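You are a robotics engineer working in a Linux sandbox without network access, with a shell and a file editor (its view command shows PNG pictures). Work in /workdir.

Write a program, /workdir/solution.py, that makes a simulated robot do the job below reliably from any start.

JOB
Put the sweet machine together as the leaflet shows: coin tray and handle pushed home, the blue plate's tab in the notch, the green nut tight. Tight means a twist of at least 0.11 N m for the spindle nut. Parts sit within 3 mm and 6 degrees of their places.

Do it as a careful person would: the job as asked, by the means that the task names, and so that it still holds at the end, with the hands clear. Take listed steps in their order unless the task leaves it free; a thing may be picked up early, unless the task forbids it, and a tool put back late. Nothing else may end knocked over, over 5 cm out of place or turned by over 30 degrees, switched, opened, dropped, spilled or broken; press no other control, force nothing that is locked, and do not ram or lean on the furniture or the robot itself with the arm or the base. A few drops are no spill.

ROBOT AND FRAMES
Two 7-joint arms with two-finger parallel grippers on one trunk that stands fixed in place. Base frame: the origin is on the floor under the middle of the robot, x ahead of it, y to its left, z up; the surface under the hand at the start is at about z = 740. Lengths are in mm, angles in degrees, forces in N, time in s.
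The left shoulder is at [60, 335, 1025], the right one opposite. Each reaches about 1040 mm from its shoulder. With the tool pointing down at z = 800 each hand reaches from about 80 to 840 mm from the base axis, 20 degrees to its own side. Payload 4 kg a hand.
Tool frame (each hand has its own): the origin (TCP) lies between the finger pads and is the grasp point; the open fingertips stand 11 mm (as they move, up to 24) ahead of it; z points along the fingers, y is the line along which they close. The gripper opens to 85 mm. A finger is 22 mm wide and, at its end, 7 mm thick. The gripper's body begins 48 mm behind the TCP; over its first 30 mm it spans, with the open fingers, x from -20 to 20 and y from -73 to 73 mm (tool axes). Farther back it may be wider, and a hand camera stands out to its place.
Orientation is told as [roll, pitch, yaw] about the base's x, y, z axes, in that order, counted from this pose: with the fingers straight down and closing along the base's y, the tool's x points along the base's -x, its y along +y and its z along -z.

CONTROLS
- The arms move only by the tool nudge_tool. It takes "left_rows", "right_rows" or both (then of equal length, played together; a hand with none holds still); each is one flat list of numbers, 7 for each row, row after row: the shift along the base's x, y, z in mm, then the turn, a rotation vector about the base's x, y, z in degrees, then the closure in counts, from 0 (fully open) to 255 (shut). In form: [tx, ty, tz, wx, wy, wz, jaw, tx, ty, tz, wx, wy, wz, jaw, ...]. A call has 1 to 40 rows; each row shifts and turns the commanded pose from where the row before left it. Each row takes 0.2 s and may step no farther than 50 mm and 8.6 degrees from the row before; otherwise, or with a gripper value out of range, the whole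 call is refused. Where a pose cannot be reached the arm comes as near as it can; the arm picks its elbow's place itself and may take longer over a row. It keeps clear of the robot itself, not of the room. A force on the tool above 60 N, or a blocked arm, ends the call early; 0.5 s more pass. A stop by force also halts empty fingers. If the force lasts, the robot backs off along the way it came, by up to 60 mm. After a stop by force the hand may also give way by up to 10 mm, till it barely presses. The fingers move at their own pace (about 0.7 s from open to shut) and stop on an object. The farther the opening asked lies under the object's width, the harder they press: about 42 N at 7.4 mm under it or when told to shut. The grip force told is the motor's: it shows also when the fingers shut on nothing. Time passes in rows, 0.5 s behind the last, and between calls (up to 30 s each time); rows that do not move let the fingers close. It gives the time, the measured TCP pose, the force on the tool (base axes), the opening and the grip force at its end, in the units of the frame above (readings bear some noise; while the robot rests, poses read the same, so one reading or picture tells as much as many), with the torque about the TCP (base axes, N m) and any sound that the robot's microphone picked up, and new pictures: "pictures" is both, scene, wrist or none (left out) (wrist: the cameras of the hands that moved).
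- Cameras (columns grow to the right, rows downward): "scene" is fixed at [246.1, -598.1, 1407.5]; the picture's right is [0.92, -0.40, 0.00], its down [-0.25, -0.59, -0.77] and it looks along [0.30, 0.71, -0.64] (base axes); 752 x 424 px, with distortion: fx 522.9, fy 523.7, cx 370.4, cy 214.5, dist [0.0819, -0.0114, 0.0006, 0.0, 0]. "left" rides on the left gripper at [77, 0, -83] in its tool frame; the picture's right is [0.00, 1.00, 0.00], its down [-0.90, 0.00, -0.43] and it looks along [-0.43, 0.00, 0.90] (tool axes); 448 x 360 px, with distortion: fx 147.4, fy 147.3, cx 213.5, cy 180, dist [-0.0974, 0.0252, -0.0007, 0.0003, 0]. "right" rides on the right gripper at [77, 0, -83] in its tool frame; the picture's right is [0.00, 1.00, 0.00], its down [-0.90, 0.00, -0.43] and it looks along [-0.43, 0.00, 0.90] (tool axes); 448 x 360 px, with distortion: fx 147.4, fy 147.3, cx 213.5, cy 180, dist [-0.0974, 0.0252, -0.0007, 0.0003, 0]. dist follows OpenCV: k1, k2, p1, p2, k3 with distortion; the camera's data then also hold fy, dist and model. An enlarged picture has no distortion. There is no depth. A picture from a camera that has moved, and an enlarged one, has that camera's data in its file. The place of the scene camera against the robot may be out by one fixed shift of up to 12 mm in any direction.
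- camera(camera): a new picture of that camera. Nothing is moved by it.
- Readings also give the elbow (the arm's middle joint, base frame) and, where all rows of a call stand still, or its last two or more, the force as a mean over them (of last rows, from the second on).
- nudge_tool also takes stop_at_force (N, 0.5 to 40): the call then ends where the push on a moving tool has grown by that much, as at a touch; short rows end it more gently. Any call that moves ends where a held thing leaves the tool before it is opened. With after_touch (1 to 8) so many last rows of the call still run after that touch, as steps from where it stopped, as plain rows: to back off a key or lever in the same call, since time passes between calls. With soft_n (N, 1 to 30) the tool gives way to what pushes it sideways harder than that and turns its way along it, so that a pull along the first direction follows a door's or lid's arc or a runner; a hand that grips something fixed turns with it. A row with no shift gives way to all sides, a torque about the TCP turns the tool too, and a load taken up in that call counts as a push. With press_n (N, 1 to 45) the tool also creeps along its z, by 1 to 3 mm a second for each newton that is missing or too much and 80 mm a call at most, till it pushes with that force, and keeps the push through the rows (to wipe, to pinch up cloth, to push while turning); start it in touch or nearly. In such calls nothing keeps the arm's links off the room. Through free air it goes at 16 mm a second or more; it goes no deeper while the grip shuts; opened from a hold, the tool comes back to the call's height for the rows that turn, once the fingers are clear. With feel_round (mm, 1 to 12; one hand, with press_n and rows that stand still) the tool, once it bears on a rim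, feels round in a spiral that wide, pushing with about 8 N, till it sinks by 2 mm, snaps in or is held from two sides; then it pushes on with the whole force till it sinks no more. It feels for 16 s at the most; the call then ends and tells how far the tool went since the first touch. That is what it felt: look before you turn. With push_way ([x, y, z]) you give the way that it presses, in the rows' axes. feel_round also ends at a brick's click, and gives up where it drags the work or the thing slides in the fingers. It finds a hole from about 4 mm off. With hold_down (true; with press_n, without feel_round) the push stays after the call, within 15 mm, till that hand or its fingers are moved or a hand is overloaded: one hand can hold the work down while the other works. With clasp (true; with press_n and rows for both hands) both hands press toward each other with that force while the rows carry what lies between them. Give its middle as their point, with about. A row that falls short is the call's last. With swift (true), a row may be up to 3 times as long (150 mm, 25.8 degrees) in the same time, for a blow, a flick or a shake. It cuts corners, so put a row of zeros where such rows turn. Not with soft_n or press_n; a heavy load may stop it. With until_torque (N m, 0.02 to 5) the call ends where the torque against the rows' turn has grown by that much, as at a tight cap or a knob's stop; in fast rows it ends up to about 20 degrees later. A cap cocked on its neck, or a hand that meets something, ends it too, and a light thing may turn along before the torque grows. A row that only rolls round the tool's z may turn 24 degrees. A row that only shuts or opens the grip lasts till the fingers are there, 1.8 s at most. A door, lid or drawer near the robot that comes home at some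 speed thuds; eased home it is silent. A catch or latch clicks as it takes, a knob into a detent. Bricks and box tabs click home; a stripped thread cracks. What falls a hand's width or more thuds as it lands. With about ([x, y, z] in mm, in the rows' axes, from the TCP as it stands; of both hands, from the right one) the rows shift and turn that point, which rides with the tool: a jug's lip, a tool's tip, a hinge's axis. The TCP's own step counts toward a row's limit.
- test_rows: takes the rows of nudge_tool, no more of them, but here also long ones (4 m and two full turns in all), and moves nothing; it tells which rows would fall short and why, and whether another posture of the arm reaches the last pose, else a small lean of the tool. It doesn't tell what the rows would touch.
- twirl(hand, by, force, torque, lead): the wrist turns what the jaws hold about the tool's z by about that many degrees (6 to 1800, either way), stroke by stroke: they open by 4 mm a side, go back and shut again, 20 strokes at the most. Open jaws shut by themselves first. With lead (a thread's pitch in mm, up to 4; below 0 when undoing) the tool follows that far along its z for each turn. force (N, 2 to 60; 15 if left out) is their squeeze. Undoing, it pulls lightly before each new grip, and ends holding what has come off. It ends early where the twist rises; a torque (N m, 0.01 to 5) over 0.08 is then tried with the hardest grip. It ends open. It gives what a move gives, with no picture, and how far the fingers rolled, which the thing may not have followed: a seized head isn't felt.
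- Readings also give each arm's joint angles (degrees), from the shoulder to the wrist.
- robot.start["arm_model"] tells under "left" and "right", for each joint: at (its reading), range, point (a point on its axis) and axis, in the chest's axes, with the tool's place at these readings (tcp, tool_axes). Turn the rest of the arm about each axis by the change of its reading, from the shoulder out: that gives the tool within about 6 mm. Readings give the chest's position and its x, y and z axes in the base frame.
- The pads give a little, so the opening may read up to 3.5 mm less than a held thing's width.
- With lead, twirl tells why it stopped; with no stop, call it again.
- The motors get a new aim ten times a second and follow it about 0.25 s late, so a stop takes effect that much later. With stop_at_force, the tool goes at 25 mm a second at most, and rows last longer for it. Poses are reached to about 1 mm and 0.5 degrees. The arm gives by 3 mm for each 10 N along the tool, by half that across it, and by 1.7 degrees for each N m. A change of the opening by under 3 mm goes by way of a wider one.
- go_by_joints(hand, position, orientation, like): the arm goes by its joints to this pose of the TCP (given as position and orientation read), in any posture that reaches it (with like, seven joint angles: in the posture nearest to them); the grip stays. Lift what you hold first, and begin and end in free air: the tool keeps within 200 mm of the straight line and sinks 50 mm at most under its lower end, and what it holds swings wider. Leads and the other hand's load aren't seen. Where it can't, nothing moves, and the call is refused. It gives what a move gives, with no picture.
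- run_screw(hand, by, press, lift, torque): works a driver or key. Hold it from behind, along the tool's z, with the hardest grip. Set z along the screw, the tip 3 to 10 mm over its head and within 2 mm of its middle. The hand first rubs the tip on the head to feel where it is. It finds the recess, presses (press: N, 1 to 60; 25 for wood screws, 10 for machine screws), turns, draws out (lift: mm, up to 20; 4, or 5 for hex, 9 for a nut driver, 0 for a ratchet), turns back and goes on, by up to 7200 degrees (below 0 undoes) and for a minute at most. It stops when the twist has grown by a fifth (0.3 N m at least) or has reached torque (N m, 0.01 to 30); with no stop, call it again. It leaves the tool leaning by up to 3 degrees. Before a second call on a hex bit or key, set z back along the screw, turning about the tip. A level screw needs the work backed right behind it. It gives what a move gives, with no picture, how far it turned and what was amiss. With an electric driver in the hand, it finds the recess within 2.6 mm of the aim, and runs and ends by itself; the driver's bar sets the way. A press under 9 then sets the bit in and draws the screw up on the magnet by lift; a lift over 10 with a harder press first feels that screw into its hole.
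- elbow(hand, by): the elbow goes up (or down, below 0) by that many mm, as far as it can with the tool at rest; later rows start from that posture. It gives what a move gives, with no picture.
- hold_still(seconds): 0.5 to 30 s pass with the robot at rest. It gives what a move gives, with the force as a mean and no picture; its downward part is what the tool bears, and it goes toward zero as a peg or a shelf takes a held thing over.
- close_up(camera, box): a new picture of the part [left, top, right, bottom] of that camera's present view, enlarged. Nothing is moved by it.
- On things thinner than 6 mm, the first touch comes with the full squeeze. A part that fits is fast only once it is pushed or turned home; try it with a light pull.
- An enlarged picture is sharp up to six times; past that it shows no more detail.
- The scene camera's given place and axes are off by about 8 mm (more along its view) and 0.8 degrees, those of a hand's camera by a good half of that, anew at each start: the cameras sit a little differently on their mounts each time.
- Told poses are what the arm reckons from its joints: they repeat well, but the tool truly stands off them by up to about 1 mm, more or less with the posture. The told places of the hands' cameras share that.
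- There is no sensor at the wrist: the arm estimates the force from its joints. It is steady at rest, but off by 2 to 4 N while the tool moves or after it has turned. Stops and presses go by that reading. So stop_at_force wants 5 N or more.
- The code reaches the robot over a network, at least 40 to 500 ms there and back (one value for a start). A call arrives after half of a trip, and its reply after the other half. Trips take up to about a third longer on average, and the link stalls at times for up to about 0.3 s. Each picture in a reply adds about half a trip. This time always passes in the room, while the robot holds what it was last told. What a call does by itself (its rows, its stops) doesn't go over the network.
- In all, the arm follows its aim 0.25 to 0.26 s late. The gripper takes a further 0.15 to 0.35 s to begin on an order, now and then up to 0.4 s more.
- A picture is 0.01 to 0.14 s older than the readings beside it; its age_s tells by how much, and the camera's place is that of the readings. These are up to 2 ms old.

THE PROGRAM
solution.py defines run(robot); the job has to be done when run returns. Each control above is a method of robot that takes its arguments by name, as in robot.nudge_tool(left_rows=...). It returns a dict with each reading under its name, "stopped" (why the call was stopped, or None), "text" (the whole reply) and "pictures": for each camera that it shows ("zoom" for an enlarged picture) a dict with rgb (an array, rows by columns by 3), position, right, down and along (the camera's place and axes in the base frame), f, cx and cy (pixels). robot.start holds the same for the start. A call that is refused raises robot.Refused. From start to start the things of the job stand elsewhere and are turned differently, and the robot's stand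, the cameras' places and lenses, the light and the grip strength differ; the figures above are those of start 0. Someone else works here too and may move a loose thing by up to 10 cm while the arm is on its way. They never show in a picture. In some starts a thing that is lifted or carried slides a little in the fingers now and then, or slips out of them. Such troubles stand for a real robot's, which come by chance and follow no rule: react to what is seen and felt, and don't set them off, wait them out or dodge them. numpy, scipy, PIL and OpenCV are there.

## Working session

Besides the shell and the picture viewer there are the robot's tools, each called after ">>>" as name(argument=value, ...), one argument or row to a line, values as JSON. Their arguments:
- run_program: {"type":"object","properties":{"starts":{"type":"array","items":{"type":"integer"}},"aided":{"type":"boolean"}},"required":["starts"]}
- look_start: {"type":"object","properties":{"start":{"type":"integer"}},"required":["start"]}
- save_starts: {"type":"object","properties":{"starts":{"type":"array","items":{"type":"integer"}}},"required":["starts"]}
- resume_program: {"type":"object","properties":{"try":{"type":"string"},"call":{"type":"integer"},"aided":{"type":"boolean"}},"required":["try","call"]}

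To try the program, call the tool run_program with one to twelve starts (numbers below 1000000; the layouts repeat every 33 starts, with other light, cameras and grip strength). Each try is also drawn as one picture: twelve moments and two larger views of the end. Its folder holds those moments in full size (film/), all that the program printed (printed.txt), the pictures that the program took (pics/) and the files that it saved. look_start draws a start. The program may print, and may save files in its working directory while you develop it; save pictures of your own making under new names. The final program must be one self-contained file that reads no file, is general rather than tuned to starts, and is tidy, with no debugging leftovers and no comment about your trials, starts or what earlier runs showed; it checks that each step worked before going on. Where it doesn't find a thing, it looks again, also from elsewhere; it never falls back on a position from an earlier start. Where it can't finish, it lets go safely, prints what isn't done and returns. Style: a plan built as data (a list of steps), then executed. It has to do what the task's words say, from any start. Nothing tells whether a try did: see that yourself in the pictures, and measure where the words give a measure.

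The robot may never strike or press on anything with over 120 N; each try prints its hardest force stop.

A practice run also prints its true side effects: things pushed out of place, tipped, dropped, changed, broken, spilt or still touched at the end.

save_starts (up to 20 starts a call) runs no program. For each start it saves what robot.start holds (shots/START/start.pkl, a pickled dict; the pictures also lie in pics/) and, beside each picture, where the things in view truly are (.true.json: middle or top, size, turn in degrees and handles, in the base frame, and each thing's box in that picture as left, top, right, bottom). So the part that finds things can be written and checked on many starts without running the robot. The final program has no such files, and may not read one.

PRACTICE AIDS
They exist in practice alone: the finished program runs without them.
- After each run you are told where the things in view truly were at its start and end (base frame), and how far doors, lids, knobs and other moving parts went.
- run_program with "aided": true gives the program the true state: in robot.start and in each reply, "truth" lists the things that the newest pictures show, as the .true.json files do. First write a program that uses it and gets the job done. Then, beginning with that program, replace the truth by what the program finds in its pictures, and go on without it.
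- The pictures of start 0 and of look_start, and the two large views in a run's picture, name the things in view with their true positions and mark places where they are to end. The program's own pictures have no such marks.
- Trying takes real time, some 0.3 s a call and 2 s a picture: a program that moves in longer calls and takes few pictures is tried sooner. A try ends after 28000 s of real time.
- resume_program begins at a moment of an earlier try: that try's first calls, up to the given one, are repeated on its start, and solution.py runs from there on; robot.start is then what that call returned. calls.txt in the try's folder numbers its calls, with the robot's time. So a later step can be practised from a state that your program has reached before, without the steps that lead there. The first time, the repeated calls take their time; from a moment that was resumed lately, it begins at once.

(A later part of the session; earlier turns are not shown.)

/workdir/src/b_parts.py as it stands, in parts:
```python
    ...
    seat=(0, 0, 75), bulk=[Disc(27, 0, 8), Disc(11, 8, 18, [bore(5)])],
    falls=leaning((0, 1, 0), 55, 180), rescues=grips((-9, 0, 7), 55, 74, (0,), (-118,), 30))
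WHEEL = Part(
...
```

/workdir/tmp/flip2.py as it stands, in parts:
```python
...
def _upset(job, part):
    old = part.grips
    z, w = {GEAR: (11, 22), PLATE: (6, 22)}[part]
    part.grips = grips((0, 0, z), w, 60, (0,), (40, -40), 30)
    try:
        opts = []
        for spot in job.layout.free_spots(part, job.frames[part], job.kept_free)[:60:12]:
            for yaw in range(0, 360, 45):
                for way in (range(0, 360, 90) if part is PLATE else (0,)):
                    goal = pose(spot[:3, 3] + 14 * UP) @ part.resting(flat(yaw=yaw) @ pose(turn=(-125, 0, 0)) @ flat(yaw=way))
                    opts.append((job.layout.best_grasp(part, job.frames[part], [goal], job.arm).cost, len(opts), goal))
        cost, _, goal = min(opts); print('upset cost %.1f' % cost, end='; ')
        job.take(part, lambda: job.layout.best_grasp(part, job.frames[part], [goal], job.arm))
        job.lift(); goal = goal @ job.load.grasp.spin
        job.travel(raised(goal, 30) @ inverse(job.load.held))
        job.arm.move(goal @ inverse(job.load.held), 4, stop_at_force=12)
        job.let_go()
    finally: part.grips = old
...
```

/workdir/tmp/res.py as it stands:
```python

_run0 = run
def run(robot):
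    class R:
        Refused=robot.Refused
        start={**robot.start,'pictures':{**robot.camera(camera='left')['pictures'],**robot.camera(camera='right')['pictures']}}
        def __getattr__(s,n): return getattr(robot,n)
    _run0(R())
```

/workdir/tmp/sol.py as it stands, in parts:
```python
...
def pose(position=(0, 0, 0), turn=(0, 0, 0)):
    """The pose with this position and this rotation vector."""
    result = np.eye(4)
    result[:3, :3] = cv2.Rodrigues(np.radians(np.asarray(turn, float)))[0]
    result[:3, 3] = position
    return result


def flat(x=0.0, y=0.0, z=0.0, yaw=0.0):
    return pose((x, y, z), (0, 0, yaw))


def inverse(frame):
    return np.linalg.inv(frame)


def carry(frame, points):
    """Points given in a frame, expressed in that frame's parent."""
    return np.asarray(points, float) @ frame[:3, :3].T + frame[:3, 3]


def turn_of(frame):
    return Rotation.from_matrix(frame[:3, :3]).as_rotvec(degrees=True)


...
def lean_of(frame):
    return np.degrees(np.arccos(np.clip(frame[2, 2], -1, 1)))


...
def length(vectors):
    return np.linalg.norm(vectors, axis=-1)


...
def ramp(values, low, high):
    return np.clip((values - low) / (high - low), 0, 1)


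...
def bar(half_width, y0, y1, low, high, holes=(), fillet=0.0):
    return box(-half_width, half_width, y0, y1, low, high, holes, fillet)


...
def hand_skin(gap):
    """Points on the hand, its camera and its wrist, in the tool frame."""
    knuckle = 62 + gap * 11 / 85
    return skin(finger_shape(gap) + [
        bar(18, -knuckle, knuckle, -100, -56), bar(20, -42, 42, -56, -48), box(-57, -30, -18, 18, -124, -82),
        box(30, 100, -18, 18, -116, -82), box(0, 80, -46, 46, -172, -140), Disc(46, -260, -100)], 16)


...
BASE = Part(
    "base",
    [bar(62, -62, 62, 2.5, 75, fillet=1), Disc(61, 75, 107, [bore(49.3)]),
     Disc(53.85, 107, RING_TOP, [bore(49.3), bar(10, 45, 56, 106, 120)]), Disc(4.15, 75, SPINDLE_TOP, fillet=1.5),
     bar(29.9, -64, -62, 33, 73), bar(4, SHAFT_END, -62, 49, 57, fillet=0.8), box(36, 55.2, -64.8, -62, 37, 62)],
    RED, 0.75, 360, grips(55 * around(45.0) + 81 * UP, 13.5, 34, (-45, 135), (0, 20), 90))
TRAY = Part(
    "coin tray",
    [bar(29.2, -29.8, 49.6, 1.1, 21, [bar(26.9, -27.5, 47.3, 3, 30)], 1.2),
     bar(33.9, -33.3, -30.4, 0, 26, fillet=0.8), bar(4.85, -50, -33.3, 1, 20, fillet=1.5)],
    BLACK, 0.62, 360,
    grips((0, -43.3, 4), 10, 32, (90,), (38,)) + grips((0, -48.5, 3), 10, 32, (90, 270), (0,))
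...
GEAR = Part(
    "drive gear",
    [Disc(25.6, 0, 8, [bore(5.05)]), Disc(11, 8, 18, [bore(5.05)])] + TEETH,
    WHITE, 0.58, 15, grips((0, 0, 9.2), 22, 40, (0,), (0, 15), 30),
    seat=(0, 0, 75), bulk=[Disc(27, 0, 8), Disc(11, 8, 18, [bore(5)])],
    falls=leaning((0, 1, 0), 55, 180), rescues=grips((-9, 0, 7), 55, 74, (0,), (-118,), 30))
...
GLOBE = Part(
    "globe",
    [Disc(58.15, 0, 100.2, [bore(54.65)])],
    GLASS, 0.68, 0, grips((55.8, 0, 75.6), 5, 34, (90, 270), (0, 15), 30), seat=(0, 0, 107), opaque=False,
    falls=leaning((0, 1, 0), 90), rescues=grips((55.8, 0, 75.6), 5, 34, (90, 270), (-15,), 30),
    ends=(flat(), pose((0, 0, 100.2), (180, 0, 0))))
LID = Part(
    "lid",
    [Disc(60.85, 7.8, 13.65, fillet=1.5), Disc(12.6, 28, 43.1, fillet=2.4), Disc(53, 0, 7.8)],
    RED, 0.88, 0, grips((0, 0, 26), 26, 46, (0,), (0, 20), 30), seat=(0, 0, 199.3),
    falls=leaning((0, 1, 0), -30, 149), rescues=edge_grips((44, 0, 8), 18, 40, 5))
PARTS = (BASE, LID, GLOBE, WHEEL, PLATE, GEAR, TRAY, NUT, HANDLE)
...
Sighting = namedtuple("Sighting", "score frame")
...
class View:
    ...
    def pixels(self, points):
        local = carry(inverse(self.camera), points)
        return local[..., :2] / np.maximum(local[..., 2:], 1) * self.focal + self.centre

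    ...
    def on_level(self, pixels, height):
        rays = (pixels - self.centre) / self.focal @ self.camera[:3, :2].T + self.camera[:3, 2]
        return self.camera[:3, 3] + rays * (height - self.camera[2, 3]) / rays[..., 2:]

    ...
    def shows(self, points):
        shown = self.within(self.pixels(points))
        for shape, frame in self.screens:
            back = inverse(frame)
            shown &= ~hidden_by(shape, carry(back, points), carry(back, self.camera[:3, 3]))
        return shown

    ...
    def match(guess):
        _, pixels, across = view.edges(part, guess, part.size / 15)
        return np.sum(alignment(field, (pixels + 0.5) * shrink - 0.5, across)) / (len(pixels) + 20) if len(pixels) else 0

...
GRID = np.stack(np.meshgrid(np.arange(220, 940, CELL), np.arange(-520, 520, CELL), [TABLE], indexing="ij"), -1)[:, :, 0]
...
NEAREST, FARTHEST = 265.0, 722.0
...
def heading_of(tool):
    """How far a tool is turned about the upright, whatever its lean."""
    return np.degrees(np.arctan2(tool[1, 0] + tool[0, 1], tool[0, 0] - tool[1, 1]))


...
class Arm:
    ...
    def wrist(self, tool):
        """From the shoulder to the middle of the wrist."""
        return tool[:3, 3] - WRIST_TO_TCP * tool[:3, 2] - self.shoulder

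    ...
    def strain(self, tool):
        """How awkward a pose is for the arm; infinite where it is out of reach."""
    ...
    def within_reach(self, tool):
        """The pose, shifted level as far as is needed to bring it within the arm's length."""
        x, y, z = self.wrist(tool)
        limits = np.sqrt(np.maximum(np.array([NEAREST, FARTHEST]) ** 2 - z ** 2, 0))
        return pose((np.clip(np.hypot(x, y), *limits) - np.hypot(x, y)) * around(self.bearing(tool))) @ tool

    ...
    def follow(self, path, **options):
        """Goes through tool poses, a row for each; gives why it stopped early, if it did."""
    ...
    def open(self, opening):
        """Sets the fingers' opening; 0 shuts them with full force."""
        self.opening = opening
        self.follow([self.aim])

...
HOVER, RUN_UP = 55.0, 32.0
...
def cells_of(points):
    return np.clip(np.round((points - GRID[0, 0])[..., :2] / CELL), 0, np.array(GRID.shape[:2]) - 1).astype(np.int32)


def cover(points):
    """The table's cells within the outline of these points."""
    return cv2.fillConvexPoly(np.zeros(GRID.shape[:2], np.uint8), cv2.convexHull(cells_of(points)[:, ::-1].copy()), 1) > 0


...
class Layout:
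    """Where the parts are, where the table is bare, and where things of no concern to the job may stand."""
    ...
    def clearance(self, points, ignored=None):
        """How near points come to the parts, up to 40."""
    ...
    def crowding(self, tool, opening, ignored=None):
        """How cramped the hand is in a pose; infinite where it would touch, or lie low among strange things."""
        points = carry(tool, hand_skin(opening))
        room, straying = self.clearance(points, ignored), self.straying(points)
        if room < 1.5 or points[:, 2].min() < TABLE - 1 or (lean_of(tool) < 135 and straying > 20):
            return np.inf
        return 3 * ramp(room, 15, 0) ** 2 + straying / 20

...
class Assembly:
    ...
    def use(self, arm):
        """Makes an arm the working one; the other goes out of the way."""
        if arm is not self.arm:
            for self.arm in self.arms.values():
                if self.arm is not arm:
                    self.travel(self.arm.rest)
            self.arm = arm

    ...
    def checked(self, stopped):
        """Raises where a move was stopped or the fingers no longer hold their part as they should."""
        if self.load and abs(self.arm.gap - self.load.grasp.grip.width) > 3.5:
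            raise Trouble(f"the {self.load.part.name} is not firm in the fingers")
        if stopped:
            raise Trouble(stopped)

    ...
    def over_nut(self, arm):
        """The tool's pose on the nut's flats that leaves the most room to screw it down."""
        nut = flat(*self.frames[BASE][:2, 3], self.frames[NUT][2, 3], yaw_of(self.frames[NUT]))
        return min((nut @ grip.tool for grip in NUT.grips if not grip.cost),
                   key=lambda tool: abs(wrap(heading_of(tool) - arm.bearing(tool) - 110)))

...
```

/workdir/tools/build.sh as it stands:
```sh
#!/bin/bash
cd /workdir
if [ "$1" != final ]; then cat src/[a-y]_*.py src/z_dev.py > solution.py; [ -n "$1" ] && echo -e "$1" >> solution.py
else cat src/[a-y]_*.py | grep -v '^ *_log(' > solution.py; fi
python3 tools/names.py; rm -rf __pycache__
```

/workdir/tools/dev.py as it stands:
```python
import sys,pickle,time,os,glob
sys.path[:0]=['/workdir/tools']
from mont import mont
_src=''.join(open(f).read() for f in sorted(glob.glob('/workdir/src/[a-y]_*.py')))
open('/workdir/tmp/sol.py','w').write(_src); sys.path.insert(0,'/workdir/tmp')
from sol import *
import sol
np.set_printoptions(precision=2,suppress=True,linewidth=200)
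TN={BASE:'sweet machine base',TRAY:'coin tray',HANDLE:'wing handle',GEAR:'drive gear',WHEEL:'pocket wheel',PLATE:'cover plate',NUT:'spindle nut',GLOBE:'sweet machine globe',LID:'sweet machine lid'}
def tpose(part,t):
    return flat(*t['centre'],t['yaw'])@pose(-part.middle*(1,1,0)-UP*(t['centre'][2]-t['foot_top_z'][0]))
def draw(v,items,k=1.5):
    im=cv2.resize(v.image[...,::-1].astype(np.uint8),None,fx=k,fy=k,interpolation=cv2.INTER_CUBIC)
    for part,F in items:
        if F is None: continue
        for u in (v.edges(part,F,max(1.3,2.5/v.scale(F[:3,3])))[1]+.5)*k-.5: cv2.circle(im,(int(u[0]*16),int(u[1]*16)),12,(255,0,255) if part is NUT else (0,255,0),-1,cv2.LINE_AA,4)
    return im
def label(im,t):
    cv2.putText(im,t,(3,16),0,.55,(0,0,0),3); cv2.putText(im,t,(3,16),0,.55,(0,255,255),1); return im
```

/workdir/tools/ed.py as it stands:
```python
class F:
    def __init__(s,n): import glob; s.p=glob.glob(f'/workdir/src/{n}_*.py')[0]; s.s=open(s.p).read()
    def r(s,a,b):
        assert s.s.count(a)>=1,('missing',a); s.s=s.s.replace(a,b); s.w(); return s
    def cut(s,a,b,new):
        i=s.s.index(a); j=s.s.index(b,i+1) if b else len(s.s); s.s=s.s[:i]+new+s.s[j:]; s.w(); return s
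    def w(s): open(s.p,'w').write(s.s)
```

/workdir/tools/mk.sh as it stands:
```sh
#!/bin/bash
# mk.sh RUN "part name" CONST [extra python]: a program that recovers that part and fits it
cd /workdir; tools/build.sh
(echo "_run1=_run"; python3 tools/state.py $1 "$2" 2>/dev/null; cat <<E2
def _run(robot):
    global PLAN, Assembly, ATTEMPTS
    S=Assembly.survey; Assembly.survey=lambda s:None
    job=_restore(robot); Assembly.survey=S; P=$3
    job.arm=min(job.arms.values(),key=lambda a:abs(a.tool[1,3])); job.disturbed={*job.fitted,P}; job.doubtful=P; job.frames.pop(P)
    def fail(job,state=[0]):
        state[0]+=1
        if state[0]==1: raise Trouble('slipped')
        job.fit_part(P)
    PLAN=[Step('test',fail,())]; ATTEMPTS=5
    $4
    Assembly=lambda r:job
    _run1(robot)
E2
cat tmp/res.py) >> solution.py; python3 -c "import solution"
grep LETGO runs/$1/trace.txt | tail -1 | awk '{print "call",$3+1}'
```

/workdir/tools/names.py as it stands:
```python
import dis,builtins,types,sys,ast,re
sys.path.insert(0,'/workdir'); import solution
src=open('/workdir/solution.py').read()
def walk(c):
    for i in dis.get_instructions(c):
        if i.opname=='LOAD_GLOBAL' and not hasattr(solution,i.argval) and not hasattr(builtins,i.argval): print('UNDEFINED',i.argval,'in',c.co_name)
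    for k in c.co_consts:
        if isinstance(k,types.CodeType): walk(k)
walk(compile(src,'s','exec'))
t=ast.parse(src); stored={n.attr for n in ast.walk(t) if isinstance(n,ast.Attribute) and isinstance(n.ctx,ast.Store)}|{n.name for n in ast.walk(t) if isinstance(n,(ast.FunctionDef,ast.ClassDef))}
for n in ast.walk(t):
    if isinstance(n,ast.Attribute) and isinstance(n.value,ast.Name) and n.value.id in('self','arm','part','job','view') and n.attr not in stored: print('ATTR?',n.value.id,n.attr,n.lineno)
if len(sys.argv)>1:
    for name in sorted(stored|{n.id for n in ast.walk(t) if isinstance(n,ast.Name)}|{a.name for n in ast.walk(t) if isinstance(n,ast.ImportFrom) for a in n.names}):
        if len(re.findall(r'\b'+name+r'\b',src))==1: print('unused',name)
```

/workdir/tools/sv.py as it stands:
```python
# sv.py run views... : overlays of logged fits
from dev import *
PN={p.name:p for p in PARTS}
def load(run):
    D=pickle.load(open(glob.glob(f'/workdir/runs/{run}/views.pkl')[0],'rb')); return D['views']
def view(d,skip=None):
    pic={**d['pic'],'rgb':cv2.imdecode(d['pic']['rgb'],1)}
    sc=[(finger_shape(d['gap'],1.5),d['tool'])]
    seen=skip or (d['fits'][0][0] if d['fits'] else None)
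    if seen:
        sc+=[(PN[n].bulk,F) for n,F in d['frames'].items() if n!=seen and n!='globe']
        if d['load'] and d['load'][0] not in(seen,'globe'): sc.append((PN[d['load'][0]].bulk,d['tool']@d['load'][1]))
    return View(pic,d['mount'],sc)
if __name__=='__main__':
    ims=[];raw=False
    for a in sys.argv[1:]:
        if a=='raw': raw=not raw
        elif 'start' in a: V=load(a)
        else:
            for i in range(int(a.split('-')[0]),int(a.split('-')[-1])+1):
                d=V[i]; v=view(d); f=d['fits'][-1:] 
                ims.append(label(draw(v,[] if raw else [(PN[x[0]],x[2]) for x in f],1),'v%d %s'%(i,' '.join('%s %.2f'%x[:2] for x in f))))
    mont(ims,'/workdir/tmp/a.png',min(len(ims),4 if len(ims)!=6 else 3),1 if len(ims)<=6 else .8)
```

>>> resume_program(
  try="061_start109",
  call=189,
  aided=true,
)

```text
start 109: the program ran to its end; ended at 360 s after 30 calls; force stops 0; side effects: none; picture: runs/063_start109/film.png
truly, at the start (base frame, mm): sweet machine base middle [666.0, 38.0, 813.0], turned -92.0 degrees; coin tray middle [424.0, -175.0, 753.0], turned -104.0 degrees; wing handle middle [536.0, 10.0, 748.0], turned -107.0 degrees; drive gear middle [494.0, 85.0, 749.0], turned 76.0 degrees; pocket wheel middle [509.0, 219.0, 751.0], turned 2.0 degrees; cover plate middle [573.0, -104.0, 747.0], turned 18.0 degrees; sweet machine globe middle [710.0, 196.0, 790.0], turned -75.0 degrees; sweet machine lid middle [727.0, -129.0, 761.0], turned -86.0 degrees; spindle nut middle [467.0, -32.0, 748.0], turned -27.0 degrees; square post middle [590.0, 330.0, 841.0], turned -90.0 degrees; brass thumb nut middle [485.0, 300.0, 748.0], turned 90.0 degrees; brass thumb nut middle [450.0, 360.0, 748.0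], turned 90.0 degrees; square post middle [670.0, 330.0, 841.0], turned -90.0 degrees; post block middle [630.0, 330.0, 754.0], turned -90.0 degrees; peg hook middle [517.0, 501.0, 769.0], turned -90.0 degrees; small soy sauce bottle middle [635.0, -310.0, 801.0], turned 3.0 degrees
truly, at the end (base frame, mm): sweet machine base middle [666.0, 38.0, 813.0], turned -92.0 degrees; coin tray middle [642.0, 37.0, 758.0], turned -92.0 degrees; wing handle middle [595.0, 40.0, 792.0], turned -92.0 degrees; drive gear middle [455.0, 122.0, 749.0], turned 54.0 degrees; pocket wheel middle [509.0, 219.0, 751.0], turned 2.0 degrees; cover plate middle [573.0, -104.0, 747.0], turned 18.0 degrees; sweet machine globe middle [710.0, 196.0, 790.0], turned -75.0 degrees; sweet machine lid middle [727.0, -129.0, 761.0], turned -86.0 degrees; spindle nut middle [467.0, -32.0, 748.0], turned -27.0 degrees; brass thumb nut middle [485.0, 300.0, 748.0], turned 90.0 degrees; brass thumb nut middle [450.0, 360.0, 748.0], turned 90.0 degrees; peg hook middle [517.0, 501.0, 769.0], turned -90.0 degrees; peg hook middle [517.0, 567.0, 769.0], turned -90.0 degrees; square post middle [590.0, 330.0, 841.0], turned -90.0 degrees; hook bar middle [422.0, 600.0, 753.0], turned -90.0 degrees; post block middle [630.0, 330.0, 754.0], turned -90.0 degrees
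upset cost 1.6; ^
  File "solution.py", line 1748, in _run
    job.survey(); _upset(job,P)
                  ~~~~~~^^^^^^^
  File "solution.py", line 1773, in _upset
    job.take(part, lambda: job.layout.best_grasp(part, job.frames[part], [goal], job.arm))
    ~~~~~~~~^^^^^^^^^^^^^^^^^^^^^^^^^^^^^^^^^^^^^^^^^^^^^^^^^^^^^^^^^^^^^^^^^^^^^^^^^^^^^^
  File "solution.py", line 1670, in w
    try: r = fn(self, *a, **k)
             ~~^^^^^^^^^^^^^^^
  File "solution.py", line 1257, in take
    self.checked(None)
    ~~~~~~~~~~~~^^^^^^
  File "solution.py", line 1114, in checked
    raise Trouble(f"the {self.load.part.name} is not firm in the fingers")
<run_path>.Trouble: the drive gear is not firm in the fingers

t 360.4 real 206 views 11
```

```bash
cd /workdir && tools/mk.sh 061_start109 "drive gear" GEAR "job.survey(); _upset(job,P)"; sed -n '1,/finally/p' tmp/flip2.py | sed 's/w, 60, (0,), (40, -40)/w, 76, (0,), (48, -48)/; s/14 \* UP/20 * UP/; s/GEAR: (11, 22)/GEAR: (3.5, 55)/' >> solution.py; rm -rf __pycache__
```

```text
(no output)
```

>>> resume_program(
  try="061_start109",
  call=189,
  aided=true,
)

```text
start 109: the program ran to its end; ended at 638 s after 126 calls; force stops 0; side effects: none; picture: runs/064_start109/film.png
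truly, at the start (base frame, mm): sweet machine base middle [666.0, 38.0, 813.0], turned -92.0 degrees; coin tray middle [424.0, -175.0, 753.0], turned -104.0 degrees; wing handle middle [536.0, 10.0, 748.0], turned -107.0 degrees; drive gear middle [494.0, 85.0, 749.0], turned 76.0 degrees; pocket wheel middle [509.0, 219.0, 751.0], turned 2.0 degrees; cover plate middle [573.0, -104.0, 747.0], turned 18.0 degrees; sweet machine globe middle [710.0, 196.0, 790.0], turned -75.0 degrees; sweet machine lid middle [727.0, -129.0, 761.0], turned -86.0 degrees; spindle nut middle [467.0, -32.0, 748.0], turned -27.0 degrees; square post middle [590.0, 330.0, 841.0], turned -90.0 degrees; brass thumb nut middle [485.0, 300.0, 748.0], turned 90.0 degrees; brass thumb nut middle [450.0, 360.0, 748.0], turned 90.0 degrees; square post middle [670.0, 330.0, 841.0], turned -90.0 degrees; post block middle [630.0, 330.0, 754.0], turned -90.0 degrees; peg hook middle [517.0, 501.0, 769.0], turned -90.0 degrees; small soy sauce bottle middle [635.0, -310.0, 801.0], turned 3.0 degrees
truly, at the end (base frame, mm): sweet machine base middle [666.0, 38.0, 813.0], turned -92.0 degrees; coin tray middle [642.0, 37.0, 758.0], turned -92.0 degrees; wing handle middle [595.0, 40.0, 792.0], turned -92.0 degrees; drive gear middle [431.0, 16.0, 749.0], turned -61.0 degrees; pocket wheel middle [509.0, 219.0, 751.0], turned 2.0 degrees; cover plate middle [573.0, -104.0, 747.0], turned 18.0 degrees; sweet machine globe middle [710.0, 196.0, 790.0], turned -75.0 degrees; sweet machine lid middle [727.0, -129.0, 761.0], turned -86.0 degrees; spindle nut middle [467.0, -32.0, 748.0], turned -27.0 degrees; peg hook middle [517.0, 501.0, 769.0], turned -90.0 degrees; peg hook middle [517.0,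 567.0, 769.0], turned -90.0 degrees; bottle cap middle [532.0, -450.0, 749.0], turned 90.0 degrees; bottle cap middle [544.0, -510.0, 749.0], turned 90.0 degrees; square post middle [590.0, 330.0, 841.0], turned -90.0 degrees; hook bar middle [422.0, 600.0, 753.0], turned -90.0 degrees; bottle cap middle [544.0, -390.0, 749.0], turned 90.0 degrees
upset cost 1.6; test: slipped
test: no room to move the drive gear to
test: no room to move the drive gear to
test: no room to move the drive gear to
test: no room to move the drive gear to
Not done: test
t 638.0 real 377 views 52
```

```bash
cd /workdir && grep "FIT.*drive gear" runs/064_start109/trace.txt | cut -c1-150 | tail -6; cat > tmp/g.py <<'E'
import sys; sys.path.insert(0,'/workdir/tools')
from sv import *
V=load('064_start109'); d=V[-1]
class A(Arm):
    def __init__(s,side): s.side=side; s.outward=1 if side=='left' else -1; s.shoulder=np.array([60.,335*s.outward,1025])
arms=[A('right'),A('left')]; L=Layout(arms); PN={p.name:p for p in PARTS}
L.frames.update({PN[k]:v for k,v in d['frames'].items()}); L.strange_depth*=0
f=L.frames[GEAR]; print(f[:3,3],lean_of(f))
for g in GEAR.rescues:
    t=f@g.tool; pts=carry(t,hand_skin(74))
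    print('h%.0f lean%.0f'%(heading_of(t),180-lean_of(t)),[round(a.strain(t),1) for a in arms],'crowd %.1f low %.1f clear %.1f'%(L.crowding(t,74,GEAR),pts[:,2].min()-740,L.clearance(pts,GEAR)))
for y in (90,180,270):
  goal=flat(431,16,740,y)@GEAR.rests[1]
  for g in GEAR.rescues:
    t=goal@g.tool; pts=carry(t,hand_skin(74))
    if pts[:,2].min()>720: print('goal',y,'h%.0f lean%.0f'%(heading_of(t),180-lean_of(t)),[round(a.strain(t),1) for a in arms],'crowd %.1f low %.1f clear %.1f'%(L.crowding(t,74,GEAR),pts[:,2].min()-740,L.clearance(pts,GEAR)))
E
python3 tmp/g.py 2>&1 | head -40
```

```text
 516.2  234   88     FIT v37 drive gear 0.60 [428.7 20.0 740.0] y-6.1 l0.0 n3 TRUE d[-2.2 4.0] y-61 l180 z740
 516.2  236   88     FIT v37 drive gear 0.43 [431.2 16.6 762.1] y-31.7 l55.0 n3 TRUE d[0.3 0.5] y-61 l180 z740
 516.2  237   88     FIT v37 drive gear 1.08 [431.1 17.2 758.0] h-171.2 t0.0 n3 TRUE d[-0.0 1.2] y-61 l180 z740
 577.1  310  108     FIT v47 drive gear 0.59 [428.4 20.3 740.0] y9.1 l0.0 n3 TRUE d[-2.5 4.3] y-61 l180 z740
 577.1  313  108     FIT v47 drive gear 0.38 [431.1 16.2 762.1] y-29.9 l55.0 n3 TRUE d[0.2 0.2] y-61 l180 z740
 577.1  314  108     FIT v47 drive gear 1.08 [430.9 17.5 758.0] h-171.2 t0.0 n3 TRUE d[-0.2 1.5] y-61 l180 z740
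[430.9   17.54 758.  ] 179.99932751192145
h9 lean62 [inf, inf] crowd 0.8 low 3.6 clear 7.1
h-21 lean62 [inf, inf] crowd 0.0 low 3.6 clear 26.8
h-51 lean62 [np.float64(0.5), inf] crowd 0.0 low 3.6 clear 40.0
h-81 lean62 [inf, np.float64(0.0)] crowd 0.0 low 3.6 clear 31.2
h-111 lean62 [inf, np.float64(0.3)] crowd 0.3 low 3.6 clear 10.3
h-141 lean62 [inf, np.float64(0.6)] crowd inf low 3.6 clear -0.2
h-171 lean62 [inf, inf] crowd inf low 3.6 clear -5.4
h159 lean62 [np.float64(1.2), inf] crowd 1.5 low 3.6 clear 4.6
h129 lean62 [np.float64(0.4), inf] crowd 0.4 low 3.6 clear 9.3
h99 lean62 [np.float64(0.1), inf] crowd 1.2 low 3.6 clear 5.6
h69 lean62 [np.float64(0.3), np.float64(0.8)] crowd 1.9 low 3.6 clear 3.1
h39 lean62 [inf, np.float64(0.4)] crowd inf low 3.6 clear -2.4
```

```bash
cd /workdir && cat >> tmp/g.py <<'E'
print(np.round(GEAR.rests[1],2))
goal=flat(431,16,740,180)@GEAR.rests[1]
for g in GEAR.rescues[:7]:
    t=goal@g.tool; pts=carry(t,hand_skin(74)); print(np.round(t[:3,2],2),np.round(t[:3,3]),pts[:,2].min(), hand_skin(74)[pts[:,2].argmin()])
E
python3 tmp/g.py 2>&1 | tail -11
```

```text
[[ 0.57  0.    0.82 -7.46]
 [ 0.    1.    0.    0.  ]
 [-0.82  0.    0.57 22.12]
 [ 0.    0.    0.    1.  ]]
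[0.12 0.   0.99] [435.  16. 754.] 489.85775277940706 [  46.    0. -260.]
[0.05 0.44 0.9 ] [436.  12. 754.] 501.1691186069164 [  19.11   41.84 -260.  ]
[-0.13  0.76  0.63] [438.   8. 757.] 557.3947671837973 [  19.11   41.84 -260.  ]
[-0.38  0.88  0.27] [440.   7. 761.] 636.200084947296 [  80.   46. -172.]
[-0.64  0.76 -0.09] [443.   8. 764.] 688.7043893960854 [  80.   46. -140.]
[-0.82  0.44 -0.36] [445.  12. 767.] 704.8959715259269 [100.  18. -82.]
[-0.89  0.   -0.45] [445.  16. 768.] 716.0246260607842 [100. -12. -82.]
```

```bash
cd /workdir && sed -i 's/leaning((0, 1, 0), 55, 180)/leaning((0, 1, 0), 68, 180)/' src/b_parts.py && tools/mk.sh 061_start109 "drive gear" GEAR;  python3 tmp/g.py 2>&1 | grep goal; grep -m3 "> recover" runs/064_start109/trace.txt; grep -n "" runs/064_start109/calls.txt | sed -n '186,240p' | cut -c1-80 | awk 'NR%3==0'; rm -rf __pycache__
```

```text
goal 90 h-88 lean58 [np.float64(1.3), np.float64(0.0)] crowd inf low -4.8 clear 16.7
goal 90 h-90 lean50 [np.float64(0.3), np.float64(0.2)] crowd 0.3 low 8.4 clear 10.2
goal 90 h-92 lean58 [np.float64(0.3), inf] crowd inf low -4.8 clear 3.5
goal 180 h2 lean58 [np.float64(0.0), inf] crowd inf low -4.8 clear -4.2
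goal 180 h-0 lean50 [inf, inf] crowd inf low 8.4 clear -5.4
goal 180 h-2 lean58 [inf, np.float64(0.0)] crowd inf low -4.8 clear -5.4
goal 270 h92 lean58 [inf, np.float64(0.2)] crowd inf low -4.8 clear 3.9
goal 270 h90 lean50 [inf, np.float64(0.2)] crowd 0.0 low 8.4 clear 20.8
goal 270 h88 lean58 [np.float64(0.0), inf] crowd inf low -4.8 clear 40.0
 367.6   55   32 > recover
 412.7  137   56 > recover
 474.5  206   76 > recover
188:188 301.0 s close_up
191:191 303.1 s camera
194:194 306.5 s test_rows
197:197 311.2 s close_up
200:200 316.6 s close_up
203:203 320.5 s test_rows
206:206 325.2 s close_up
209:209 335.2 s test_rows
212:212 345.1 s nudge_tool
215:215 351.1 s nudge_tool
218:218 356.8 s nudge_tool
221:221 364.4 s nudge_tool
224:224 368.4 s nudge_tool
227:227 379.0 s go_by_joints
230:230 382.9 s close_up
233:233 392.8 s nudge_tool
236:236 396.6 s close_up
239:239 400.4 s close_up
```

>>> resume_program(
  try="064_start109",
  call=224,
  aided=true,
)

```text
start 109: the program ran to its end; ended at 521 s after 80 calls; force stops 0; side effects: none; picture: runs/065_start109/film.png
truly, at the start (base frame, mm): sweet machine base middle [666.0, 38.0, 813.0], turned -92.0 degrees; coin tray middle [424.0, -175.0, 753.0], turned -104.0 degrees; wing handle middle [536.0, 10.0, 748.0], turned -107.0 degrees; drive gear middle [494.0, 85.0, 749.0], turned 76.0 degrees; pocket wheel middle [509.0, 219.0, 751.0], turned 2.0 degrees; cover plate middle [573.0, -104.0, 747.0], turned 18.0 degrees; sweet machine globe middle [710.0, 196.0, 790.0], turned -75.0 degrees; sweet machine lid middle [727.0, -129.0, 761.0], turned -86.0 degrees; spindle nut middle [467.0, -32.0, 748.0], turned -27.0 degrees; square post middle [590.0, 330.0, 841.0], turned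 -90.0 degrees; brass thumb nut middle [485.0, 300.0, 748.0], turned 90.0 degrees; brass thumb nut middle [450.0, 360.0, 748.0], turned 90.0 degrees; square post middle [670.0, 330.0, 841.0], turned -90.0 degrees; post block middle [630.0, 330.0, 754.0], turned -90.0 degrees; peg hook middle [517.0, 501.0, 769.0], turned -90.0 degrees; small soy sauce bottle middle [635.0, -310.0, 801.0], turned 3.0 degrees
truly, at the end (base frame, mm): sweet machine base middle [666.0, 38.0, 813.0], turned -92.0 degrees; coin tray middle [642.0, 37.0, 758.0], turned -92.0 degrees; wing handle middle [595.0, 40.0, 792.0], turned -92.0 degrees; drive gear middle [675.0, 37.0, 824.0], turned 158.0 degrees; pocket wheel middle [509.0, 219.0, 751.0], turned 2.0 degrees; cover plate middle [573.0, -104.0, 747.0], turned 18.0 degrees; sweet machine globe middle [710.0, 196.0, 790.0], turned -75.0 degrees; sweet machine lid middle [727.0, -129.0, 761.0], turned -86.0 degrees; spindle nut middle [467.0, -32.0, 748.0], turned -27.0 degrees; sweet machine leaflet middle [899.0, 24.0, 953.0], turned -90.0 degrees; bottle cap middle [532.0, -450.0, 749.0], turned 90.0 degrees; bottle cap middle [544.0, -510.0, 749.0], turned 90.0 degrees; bottle cap middle [544.0, -390.0, 749.0], turned 90.0 degrees; small cooking oil bottle middle [635.0, -385.0, 801.0], turned -16.0 degrees; square post middle [670.0, 330.0, 841.0], turned -90.0 degrees; bottle cap middle [532.0, -330.0, 749.0], turned 90.0 degrees
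test: slipped
The sweet machine is put together.
t 520.0 real 214 views 28
```

```bash
cd /workdir && rm -rf tmp/src_065 && cp -r src tmp/src_065 && tools/mk.sh 052_start104 "pocket wheel" WHEEL; rm -rf __pycache__
```

```text
call 297
```

>>> resume_program(
  try="052_start104",
  call=297,
  aided=true,
)

```text
start 104: the program ran to its end; ended at 870 s after 106 calls; force stops 0; side effects: none; picture: runs/066_start104/film.png
truly, at the start (base frame, mm): sweet machine base middle [622.0, -80.0, 813.0], turned -176.0 degrees; coin tray middle [475.0, -112.0, 753.0], turned -75.0 degrees; wing handle middle [372.0, -50.0, 748.0], turned 39.0 degrees; drive gear middle [357.0, 134.0, 749.0], turned -136.0 degrees; pocket wheel middle [480.0, 18.0, 751.0], turned -177.0 degrees; cover plate middle [471.0, -223.0, 747.0], turned -95.0 degrees; sweet machine globe middle [653.0, 108.0, 790.0], turned -77.0 degrees; sweet machine lid middle [629.0, -241.0, 761.0], turned -83.0 degrees; spindle nut middle [387.0, -224.0, 748.0], turned 56.0 degrees; square post middle [540.0, 230.0, 841.0], turned -90.0 degrees; small soy sauce bottle middle [585.0, -410.0, 801.0], turned 3.0 degrees; square post middle [620.0, 230.0, 841.0], turned -90.0 degrees; brass thumb nut middle [435.0, 200.0, 748.0], turned 90.0 degrees; small fish sauce bottle middle [660.0, -410.0, 801.0], turned 10.0 degrees; bottle cap middle [482.0, -430.0, 749.0], turned 90.0 degrees; brass thumb nut middle [400.0, 260.0, 748.0], turned 90.0 degrees
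truly, at the end (base frame, mm): sweet machine base middle [616.0, -70.0, 813.0], turned -88.0 degrees; coin tray middle [593.0, -73.0, 758.0], turned -88.0 degrees; wing handle middle [545.0, -73.0, 792.0], turned -88.0 degrees; drive gear middle [625.0, -71.0, 824.0], turned -138.0 degrees; pocket wheel middle [625.0, -70.0, 844.0], turned 178.0 degrees; cover plate middle [471.0, -223.0, 747.0], turned -95.0 degrees; sweet machine globe middle [653.0, 108.0, 790.0], turned -77.0 degrees; sweet machine lid middle [629.0, -241.0, 761.0], turned -83.0 degrees; sweet machine leaflet middle [851.0, -74.0, 953.0], turned -91.0 degrees; peg hook middle [467.0, 467.0, 769.0], turned -90.0 degrees; peg hook middle [467.0, 533.0, 769.0], turned -90.0 degrees; peg hook middle [467.0, 401.0, 769.0], turned -90.0 degrees; hook rest middle [495.0, 500.0, 754.0], turned -90.0 degrees; hook bar middle [372.0, 500.0, 753.0], turned -90.0 degrees; spice stand base middle [610.0, 500.0, 760.0], turned -90.0 degrees; square post middle [620.0, 230.0, 841.0], turned -90.0 degrees
test: slipped
test: found no pocket wheel
The sweet machine is put together.
t 867.4 real 753 views 36
```

```bash
cd /workdir && tools/mk.sh 052_start101 "drive gear" GEAR "job.disturbed.add(NUT); job.fit_part=lambda P:job.stand_up(NUT)"; rm -rf __pycache__
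```

```text
call 272
```

>>> resume_program(
  try="052_start101",
  call=272,
  aided=true,
)

```text
start 101: the program ran to its end; ended at 765 s after 126 calls; force stops 0; side effects: none; picture: runs/067_start101/film.png
truly, at the start (base frame, mm): sweet machine base middle [749.0, 89.0, 813.0], turned 90.0 degrees; coin tray middle [492.0, 77.0, 753.0], turned 108.0 degrees; wing handle middle [626.0, -48.0, 748.0], turned -74.0 degrees; drive gear middle [457.0, 289.0, 749.0], turned 114.0 degrees; pocket wheel middle [590.0, 236.0, 751.0], turned -99.0 degrees; cover plate middle [515.0, -40.0, 747.0], turned 10.0 degrees; sweet machine globe middle [767.0, 262.0, 790.0], turned -93.0 degrees; sweet machine lid middle [735.0, -114.0, 761.0], turned -176.0 degrees; spindle nut middle [611.0, 47.0, 748.0], turned -60.0 degrees; square post middle [640.0, 380.0, 841.0], turned -90.0 degrees; square post middle [720.0, 380.0, 841.0], turned -90.0 degrees; brass thumb nut middle [500.0, 410.0, 748.0], turned 90.0 degrees; brass thumb nut middle [535.0, 350.0, 748.0], turned 90.0 degrees; small soy sauce bottle middle [685.0, -260.0, 801.0], turned 3.0 degrees; bottle cap middle [582.0, -280.0, 749.0], turned 90.0 degrees; peg hook middle [567.0, 551.0, 769.0], turned -90.0 degrees
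truly, at the end (base frame, mm): sweet machine base middle [681.0, 124.0, 813.0], turned -62.0 degrees; coin tray middle [661.0, 114.0, 758.0], turned -62.0 degrees; drive gear middle [535.0, 239.0, 757.0], turned 111.0 degrees; pocket wheel middle [590.0, 236.0, 751.0], turned -99.0 degrees; cover plate middle [515.0, -40.0, 747.0], turned 10.0 degrees; sweet machine globe middle [767.0, 262.0, 790.0], turned -93.0 degrees; sweet machine lid middle [735.0, -114.0, 761.0], turned -176.0 degrees; spindle nut middle [613.0, -63.0, 748.0], turned -89.0 degrees; bottle cap middle [582.0, -280.0, 749.0], turned 90.0 degrees; small soy sauce bottle middle [685.0, -260.0, 801.0], turned 3.0 degrees; bottle cap middle [594.0, -340.0, 749.0], turned 90.0 degrees; small fish sauce bottle middle [760.0, -260.0, 801.0], turned 10.0 degrees; small cooking oil bottle middle [685.0, -335.0, 801.0], turned -16.0 degrees; bottle cap middle [594.0, -460.0, 749.0], turned 90.0 degrees; bottle cap middle [582.0, -400.0, 749.0], turned 90.0 degrees; small vinegar bottle middle [760.0, -335.0, 801.0], turned -18.0 degrees
test: slipped
test: found no drive gear
The sweet machine is put together.
t 764.5 real 359 views 55
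```

```bash
cd /workdir && grep "FIT.*spindle nut" runs/067_start101/trace.txt | tail -3 | cut -c1-130; python3 - <<'E'
import re
p='/workdir/src/e_plan.py'; s=open(p).read()
s=re.sub(r'\bbest\b(?=[ .\n])',lambda m:'chosen',s)
open(p,'w').write(s)
E
grep -n "chosen" src/e_plan.py; awk 'length>120{print FILENAME":"FNR": "length}' src/[a-f]*.py; tools/build.sh; cat src/a_geom.py | head -60
```

```text
 680.2  251  100     FIT v47 spindle nut 0.39 [602.3 -64.1 756.0] h151.9 t0.0 n3 TRUE d[-0.7 0.9] y90 l90 z734
 738.7  345  112       FIT v53 spindle nut 1.15 [611.8 -65.3 753.9] h-22.4 t90.0 n3 TRUE d[8.8 -0.3] y90 l90 z734
 764.5  359  124       FIT v54 spindle nut 1.12 [614.5 -63.4 740.1] y46.1 l0.0 n3 TRUE d[1.5 -0.4] y-89 l0 z740
113:        chosen = Grasp(np.inf, None, None, None)
116:            for spin in spins if taking < chosen.cost else ():
120:                if total < chosen.cost:
121:                    chosen = Grasp(total, arm, grip, flat(yaw=spin))
122:        return chosen
155:        chosen = Stand(np.inf, None, None, None)
157:            if cost >= chosen.cost:
165:            if cost >= chosen.cost:
174:            if cost < chosen.cost and all(self.free_spots(part, self.frames[part], swept | lane) for part in blockers):
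175:                chosen = Stand(cost, stand, swept | lane, sorted(blockers, key=lambda part: -part.size))
176:        return chosen
src/c_vision.py:70: 121
src/c_vision.py:174: 125
src/c_vision.py:185: 121
src/c_vision.py:218: 121
src/d_arm.py:72: 122
src/e_plan.py:18: 122
src/e_plan.py:126: 121
src/e_plan.py:167: 121
src/e_plan.py:172: 121
src/f_task.py:141: 125
src/f_task.py:261: 122
src/f_task.py:529: 121
"""Assembles the sweet machine in the order of its leaflet.

The parts are found by fitting their shapes to the edges in the hand cameras' pictures.
Grasps are chosen by checking reach and clearance. PLAN, at the end, lists the steps.
Lengths are in mm, angles in degrees, forces in N; poses are 4 x 4 matrices.
"""
from collections import namedtuple
from contextlib import suppress
from functools import lru_cache
from itertools import chain, count, pairwise, product, starmap

import cv2
import numpy as np
from scipy.spatial.transform import Rotation

# ---------------------------------------------------------------- poses

UP = np.array([0.0, 0.0, 1.0])


def pose(position=(0, 0, 0), turn=(0, 0, 0)):
    """The pose with this position and this rotation vector."""
    result = np.eye(4)
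    result[:3, :3] = cv2.Rodrigues(np.radians(np.asarray(turn, float)))[0]
    result[:3, 3] = position
    return result


def flat(x=0.0, y=0.0, z=0.0, yaw=0.0):
    return pose((x, y, z), (0, 0, yaw))


def inverse(frame):
    return np.linalg.inv(frame)


def carry(frame, points):
    """Points given in a frame, expressed in that frame's parent."""
    return np.asarray(points, float) @ frame[:3, :3].T + frame[:3, 3]


def turn_of(frame):
    return Rotation.from_matrix(frame[:3, :3]).as_rotvec(degrees=True)


def yaw_of(frame):
    return np.degrees(np.arctan2(frame[1, 0], frame[0, 0]))


def lean_of(frame):
    return np.degrees(np.arccos(np.clip(frame[2, 2], -1, 1)))


def wrap(angle, period=360.0):
    return (angle + period / 2) % period - period / 2


def length(vectors):
    return np.linalg.norm(vectors, axis=-1)
```

```bash
cd /workdir && cat > /tmp/e.py <<'E'
from ed import F
c=F('c')
c.r('''        offsets = np.where(peaks, steps[2:-2] + 0.5 * (before - after) / np.minimum(before - 2 * here + after, -1e-6), 0)
''','''        curvature = np.minimum(before - 2 * here + after, -1e-6)
        offsets = np.where(peaks, steps[2:-2] + 0.5 * (before - after) / curvature, 0)
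''')
c.r('''            found.append(Sighting(match.max(), pose(view.on_level(view.pixels(middle) + shift, middle[2]) - middle) @ guess))
''','''            moved = view.on_level(view.pixels(middle) + shift, middle[2])
            found.append(Sighting(match.max(), pose(moved - middle) @ guess))
''')
c.r('''    return Sighting(0.9 * found.score, pose(view.on_level(view.pixels(middle), middle[2] + sunk) - middle) @ found.frame)
''','''    surfaced = view.on_level(view.pixels(middle), middle[2] + sunk)
    return Sighting(0.9 * found.score, pose(surfaced - middle) @ found.frame)
''')
F('d').r('''            left_over = inverse(self.tool) @ piece[-1]
            astray = "out of reach" in reply["text"] or length(left_over[:3, 3]) > 15 or length(turn_of(left_over)) > 6
''','''            left_over = inverse(self.tool) @ piece[-1]
            astray = "out of reach" in reply["text"] or length(left_over[:3, 3]) > 15 or length(turn_of(left_over)) > 6
''')
F('d').r('''        return ramp(distance, 670, FARTHEST) + ramp(distance, 330, NEAREST) + ramp(roll, 60, 145) ** 2 + ramp(bend, 20, 0)
''','''        stretch = ramp(distance, 670, FARTHEST) + ramp(distance, 330, NEAREST)
        return stretch + ramp(roll, 60, 145) ** 2 + ramp(bend, 20, 0)
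''')
e=F('e')
e.r('''    return cv2.fillConvexPoly(np.zeros(GRID.shape[:2], np.uint8), cv2.convexHull(cells_of(points)[:, ::-1].copy()), 1) > 0
''','''    outline = cv2.convexHull(cells_of(points)[:, ::-1].copy())
    return cv2.fillConvexPoly(np.zeros(GRID.shape[:2], np.uint8), outline, 1) > 0
''')
e.r('''        taken = np.any([cover(carry(place, other.skin)) for other, place in self.frames.items() if other is not part], 0)
''','''        taken = np.any([self.cells_under(other) for other in self.frames if other is not part], 0)
''')
e.r('''    def screens(self, seen):''','''    def cells_under(self, part):
        return cover(carry(self.frames[part], part.skin))

    def screens(self, seen):''')
e.r('''{part: cover(carry(self.frames[part], part.skin)) for part in loose}''','''{part: self.cells_under(part) for part in loose}''')
e.r('''            lane, elbow_room = (cover(carry(stand, bar(half + slack, -run - slack, -60, 0, 1).corners)) & (TRAY in loose)
                                for half, run in ((41, 200), (75, 300)))
''','''            lane, elbow_room = (cover(carry(stand, bar(half + slack, -run - slack, -60, 0, 1).corners))
                                & (TRAY in loose) for half, run in ((41, 200), (75, 300)))
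''')
e.r('''            blockers = [part for part in loose if np.any(
                cells[part] & (swept if part is TRAY else swept | elbow_room if part in (GLOBE, LID) else swept | lane))]
''','''            barred = {TRAY: swept, GLOBE: swept | elbow_room, LID: swept | elbow_room}
            blockers = [part for part in loose if np.any(cells[part] & barred.get(part, swept | lane))]
''')
f=F('f')
f.r('''                    if option.score * score > to_beat and (part is BASE or view.shows(carry(frame, part.skin)).mean() > 0.6):
''','''                    if option.score * score > to_beat and (
                            part is BASE or view.shows(carry(frame, part.skin)).mean() > 0.6):
''')
f.r('''        self.checked(arm.follow([arm.within_reach(arm.aim @ flat(z=-back)) for back in (3, 8, 16, 28, 42, HOVER, HOVER)]))
''','''        path = [arm.within_reach(arm.aim @ flat(z=-back)) for back in (3, 8, 16, 28, 42, HOVER, HOVER)]
        self.checked(arm.follow(path))
''')
f.r('''        self.use(min(self.arms.values(), key=lambda arm: length(arm.wrist(self.over_nut(arm))) - 10 * (arm is self.arm)))
''','''        self.use(min(self.arms.values(),
                     key=lambda arm: length(arm.wrist(self.over_nut(arm))) - 10 * (arm is self.arm)))
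''')
E
cd tools && PYTHONPATH=.:$PYTHONPATH python3 /tmp/e.py; cd ..; awk 'length>120{print FILENAME":"FNR": "length}' src/[a-f]*.py; tools/build.sh
```

```text
src/c_vision.py:187: 121
```

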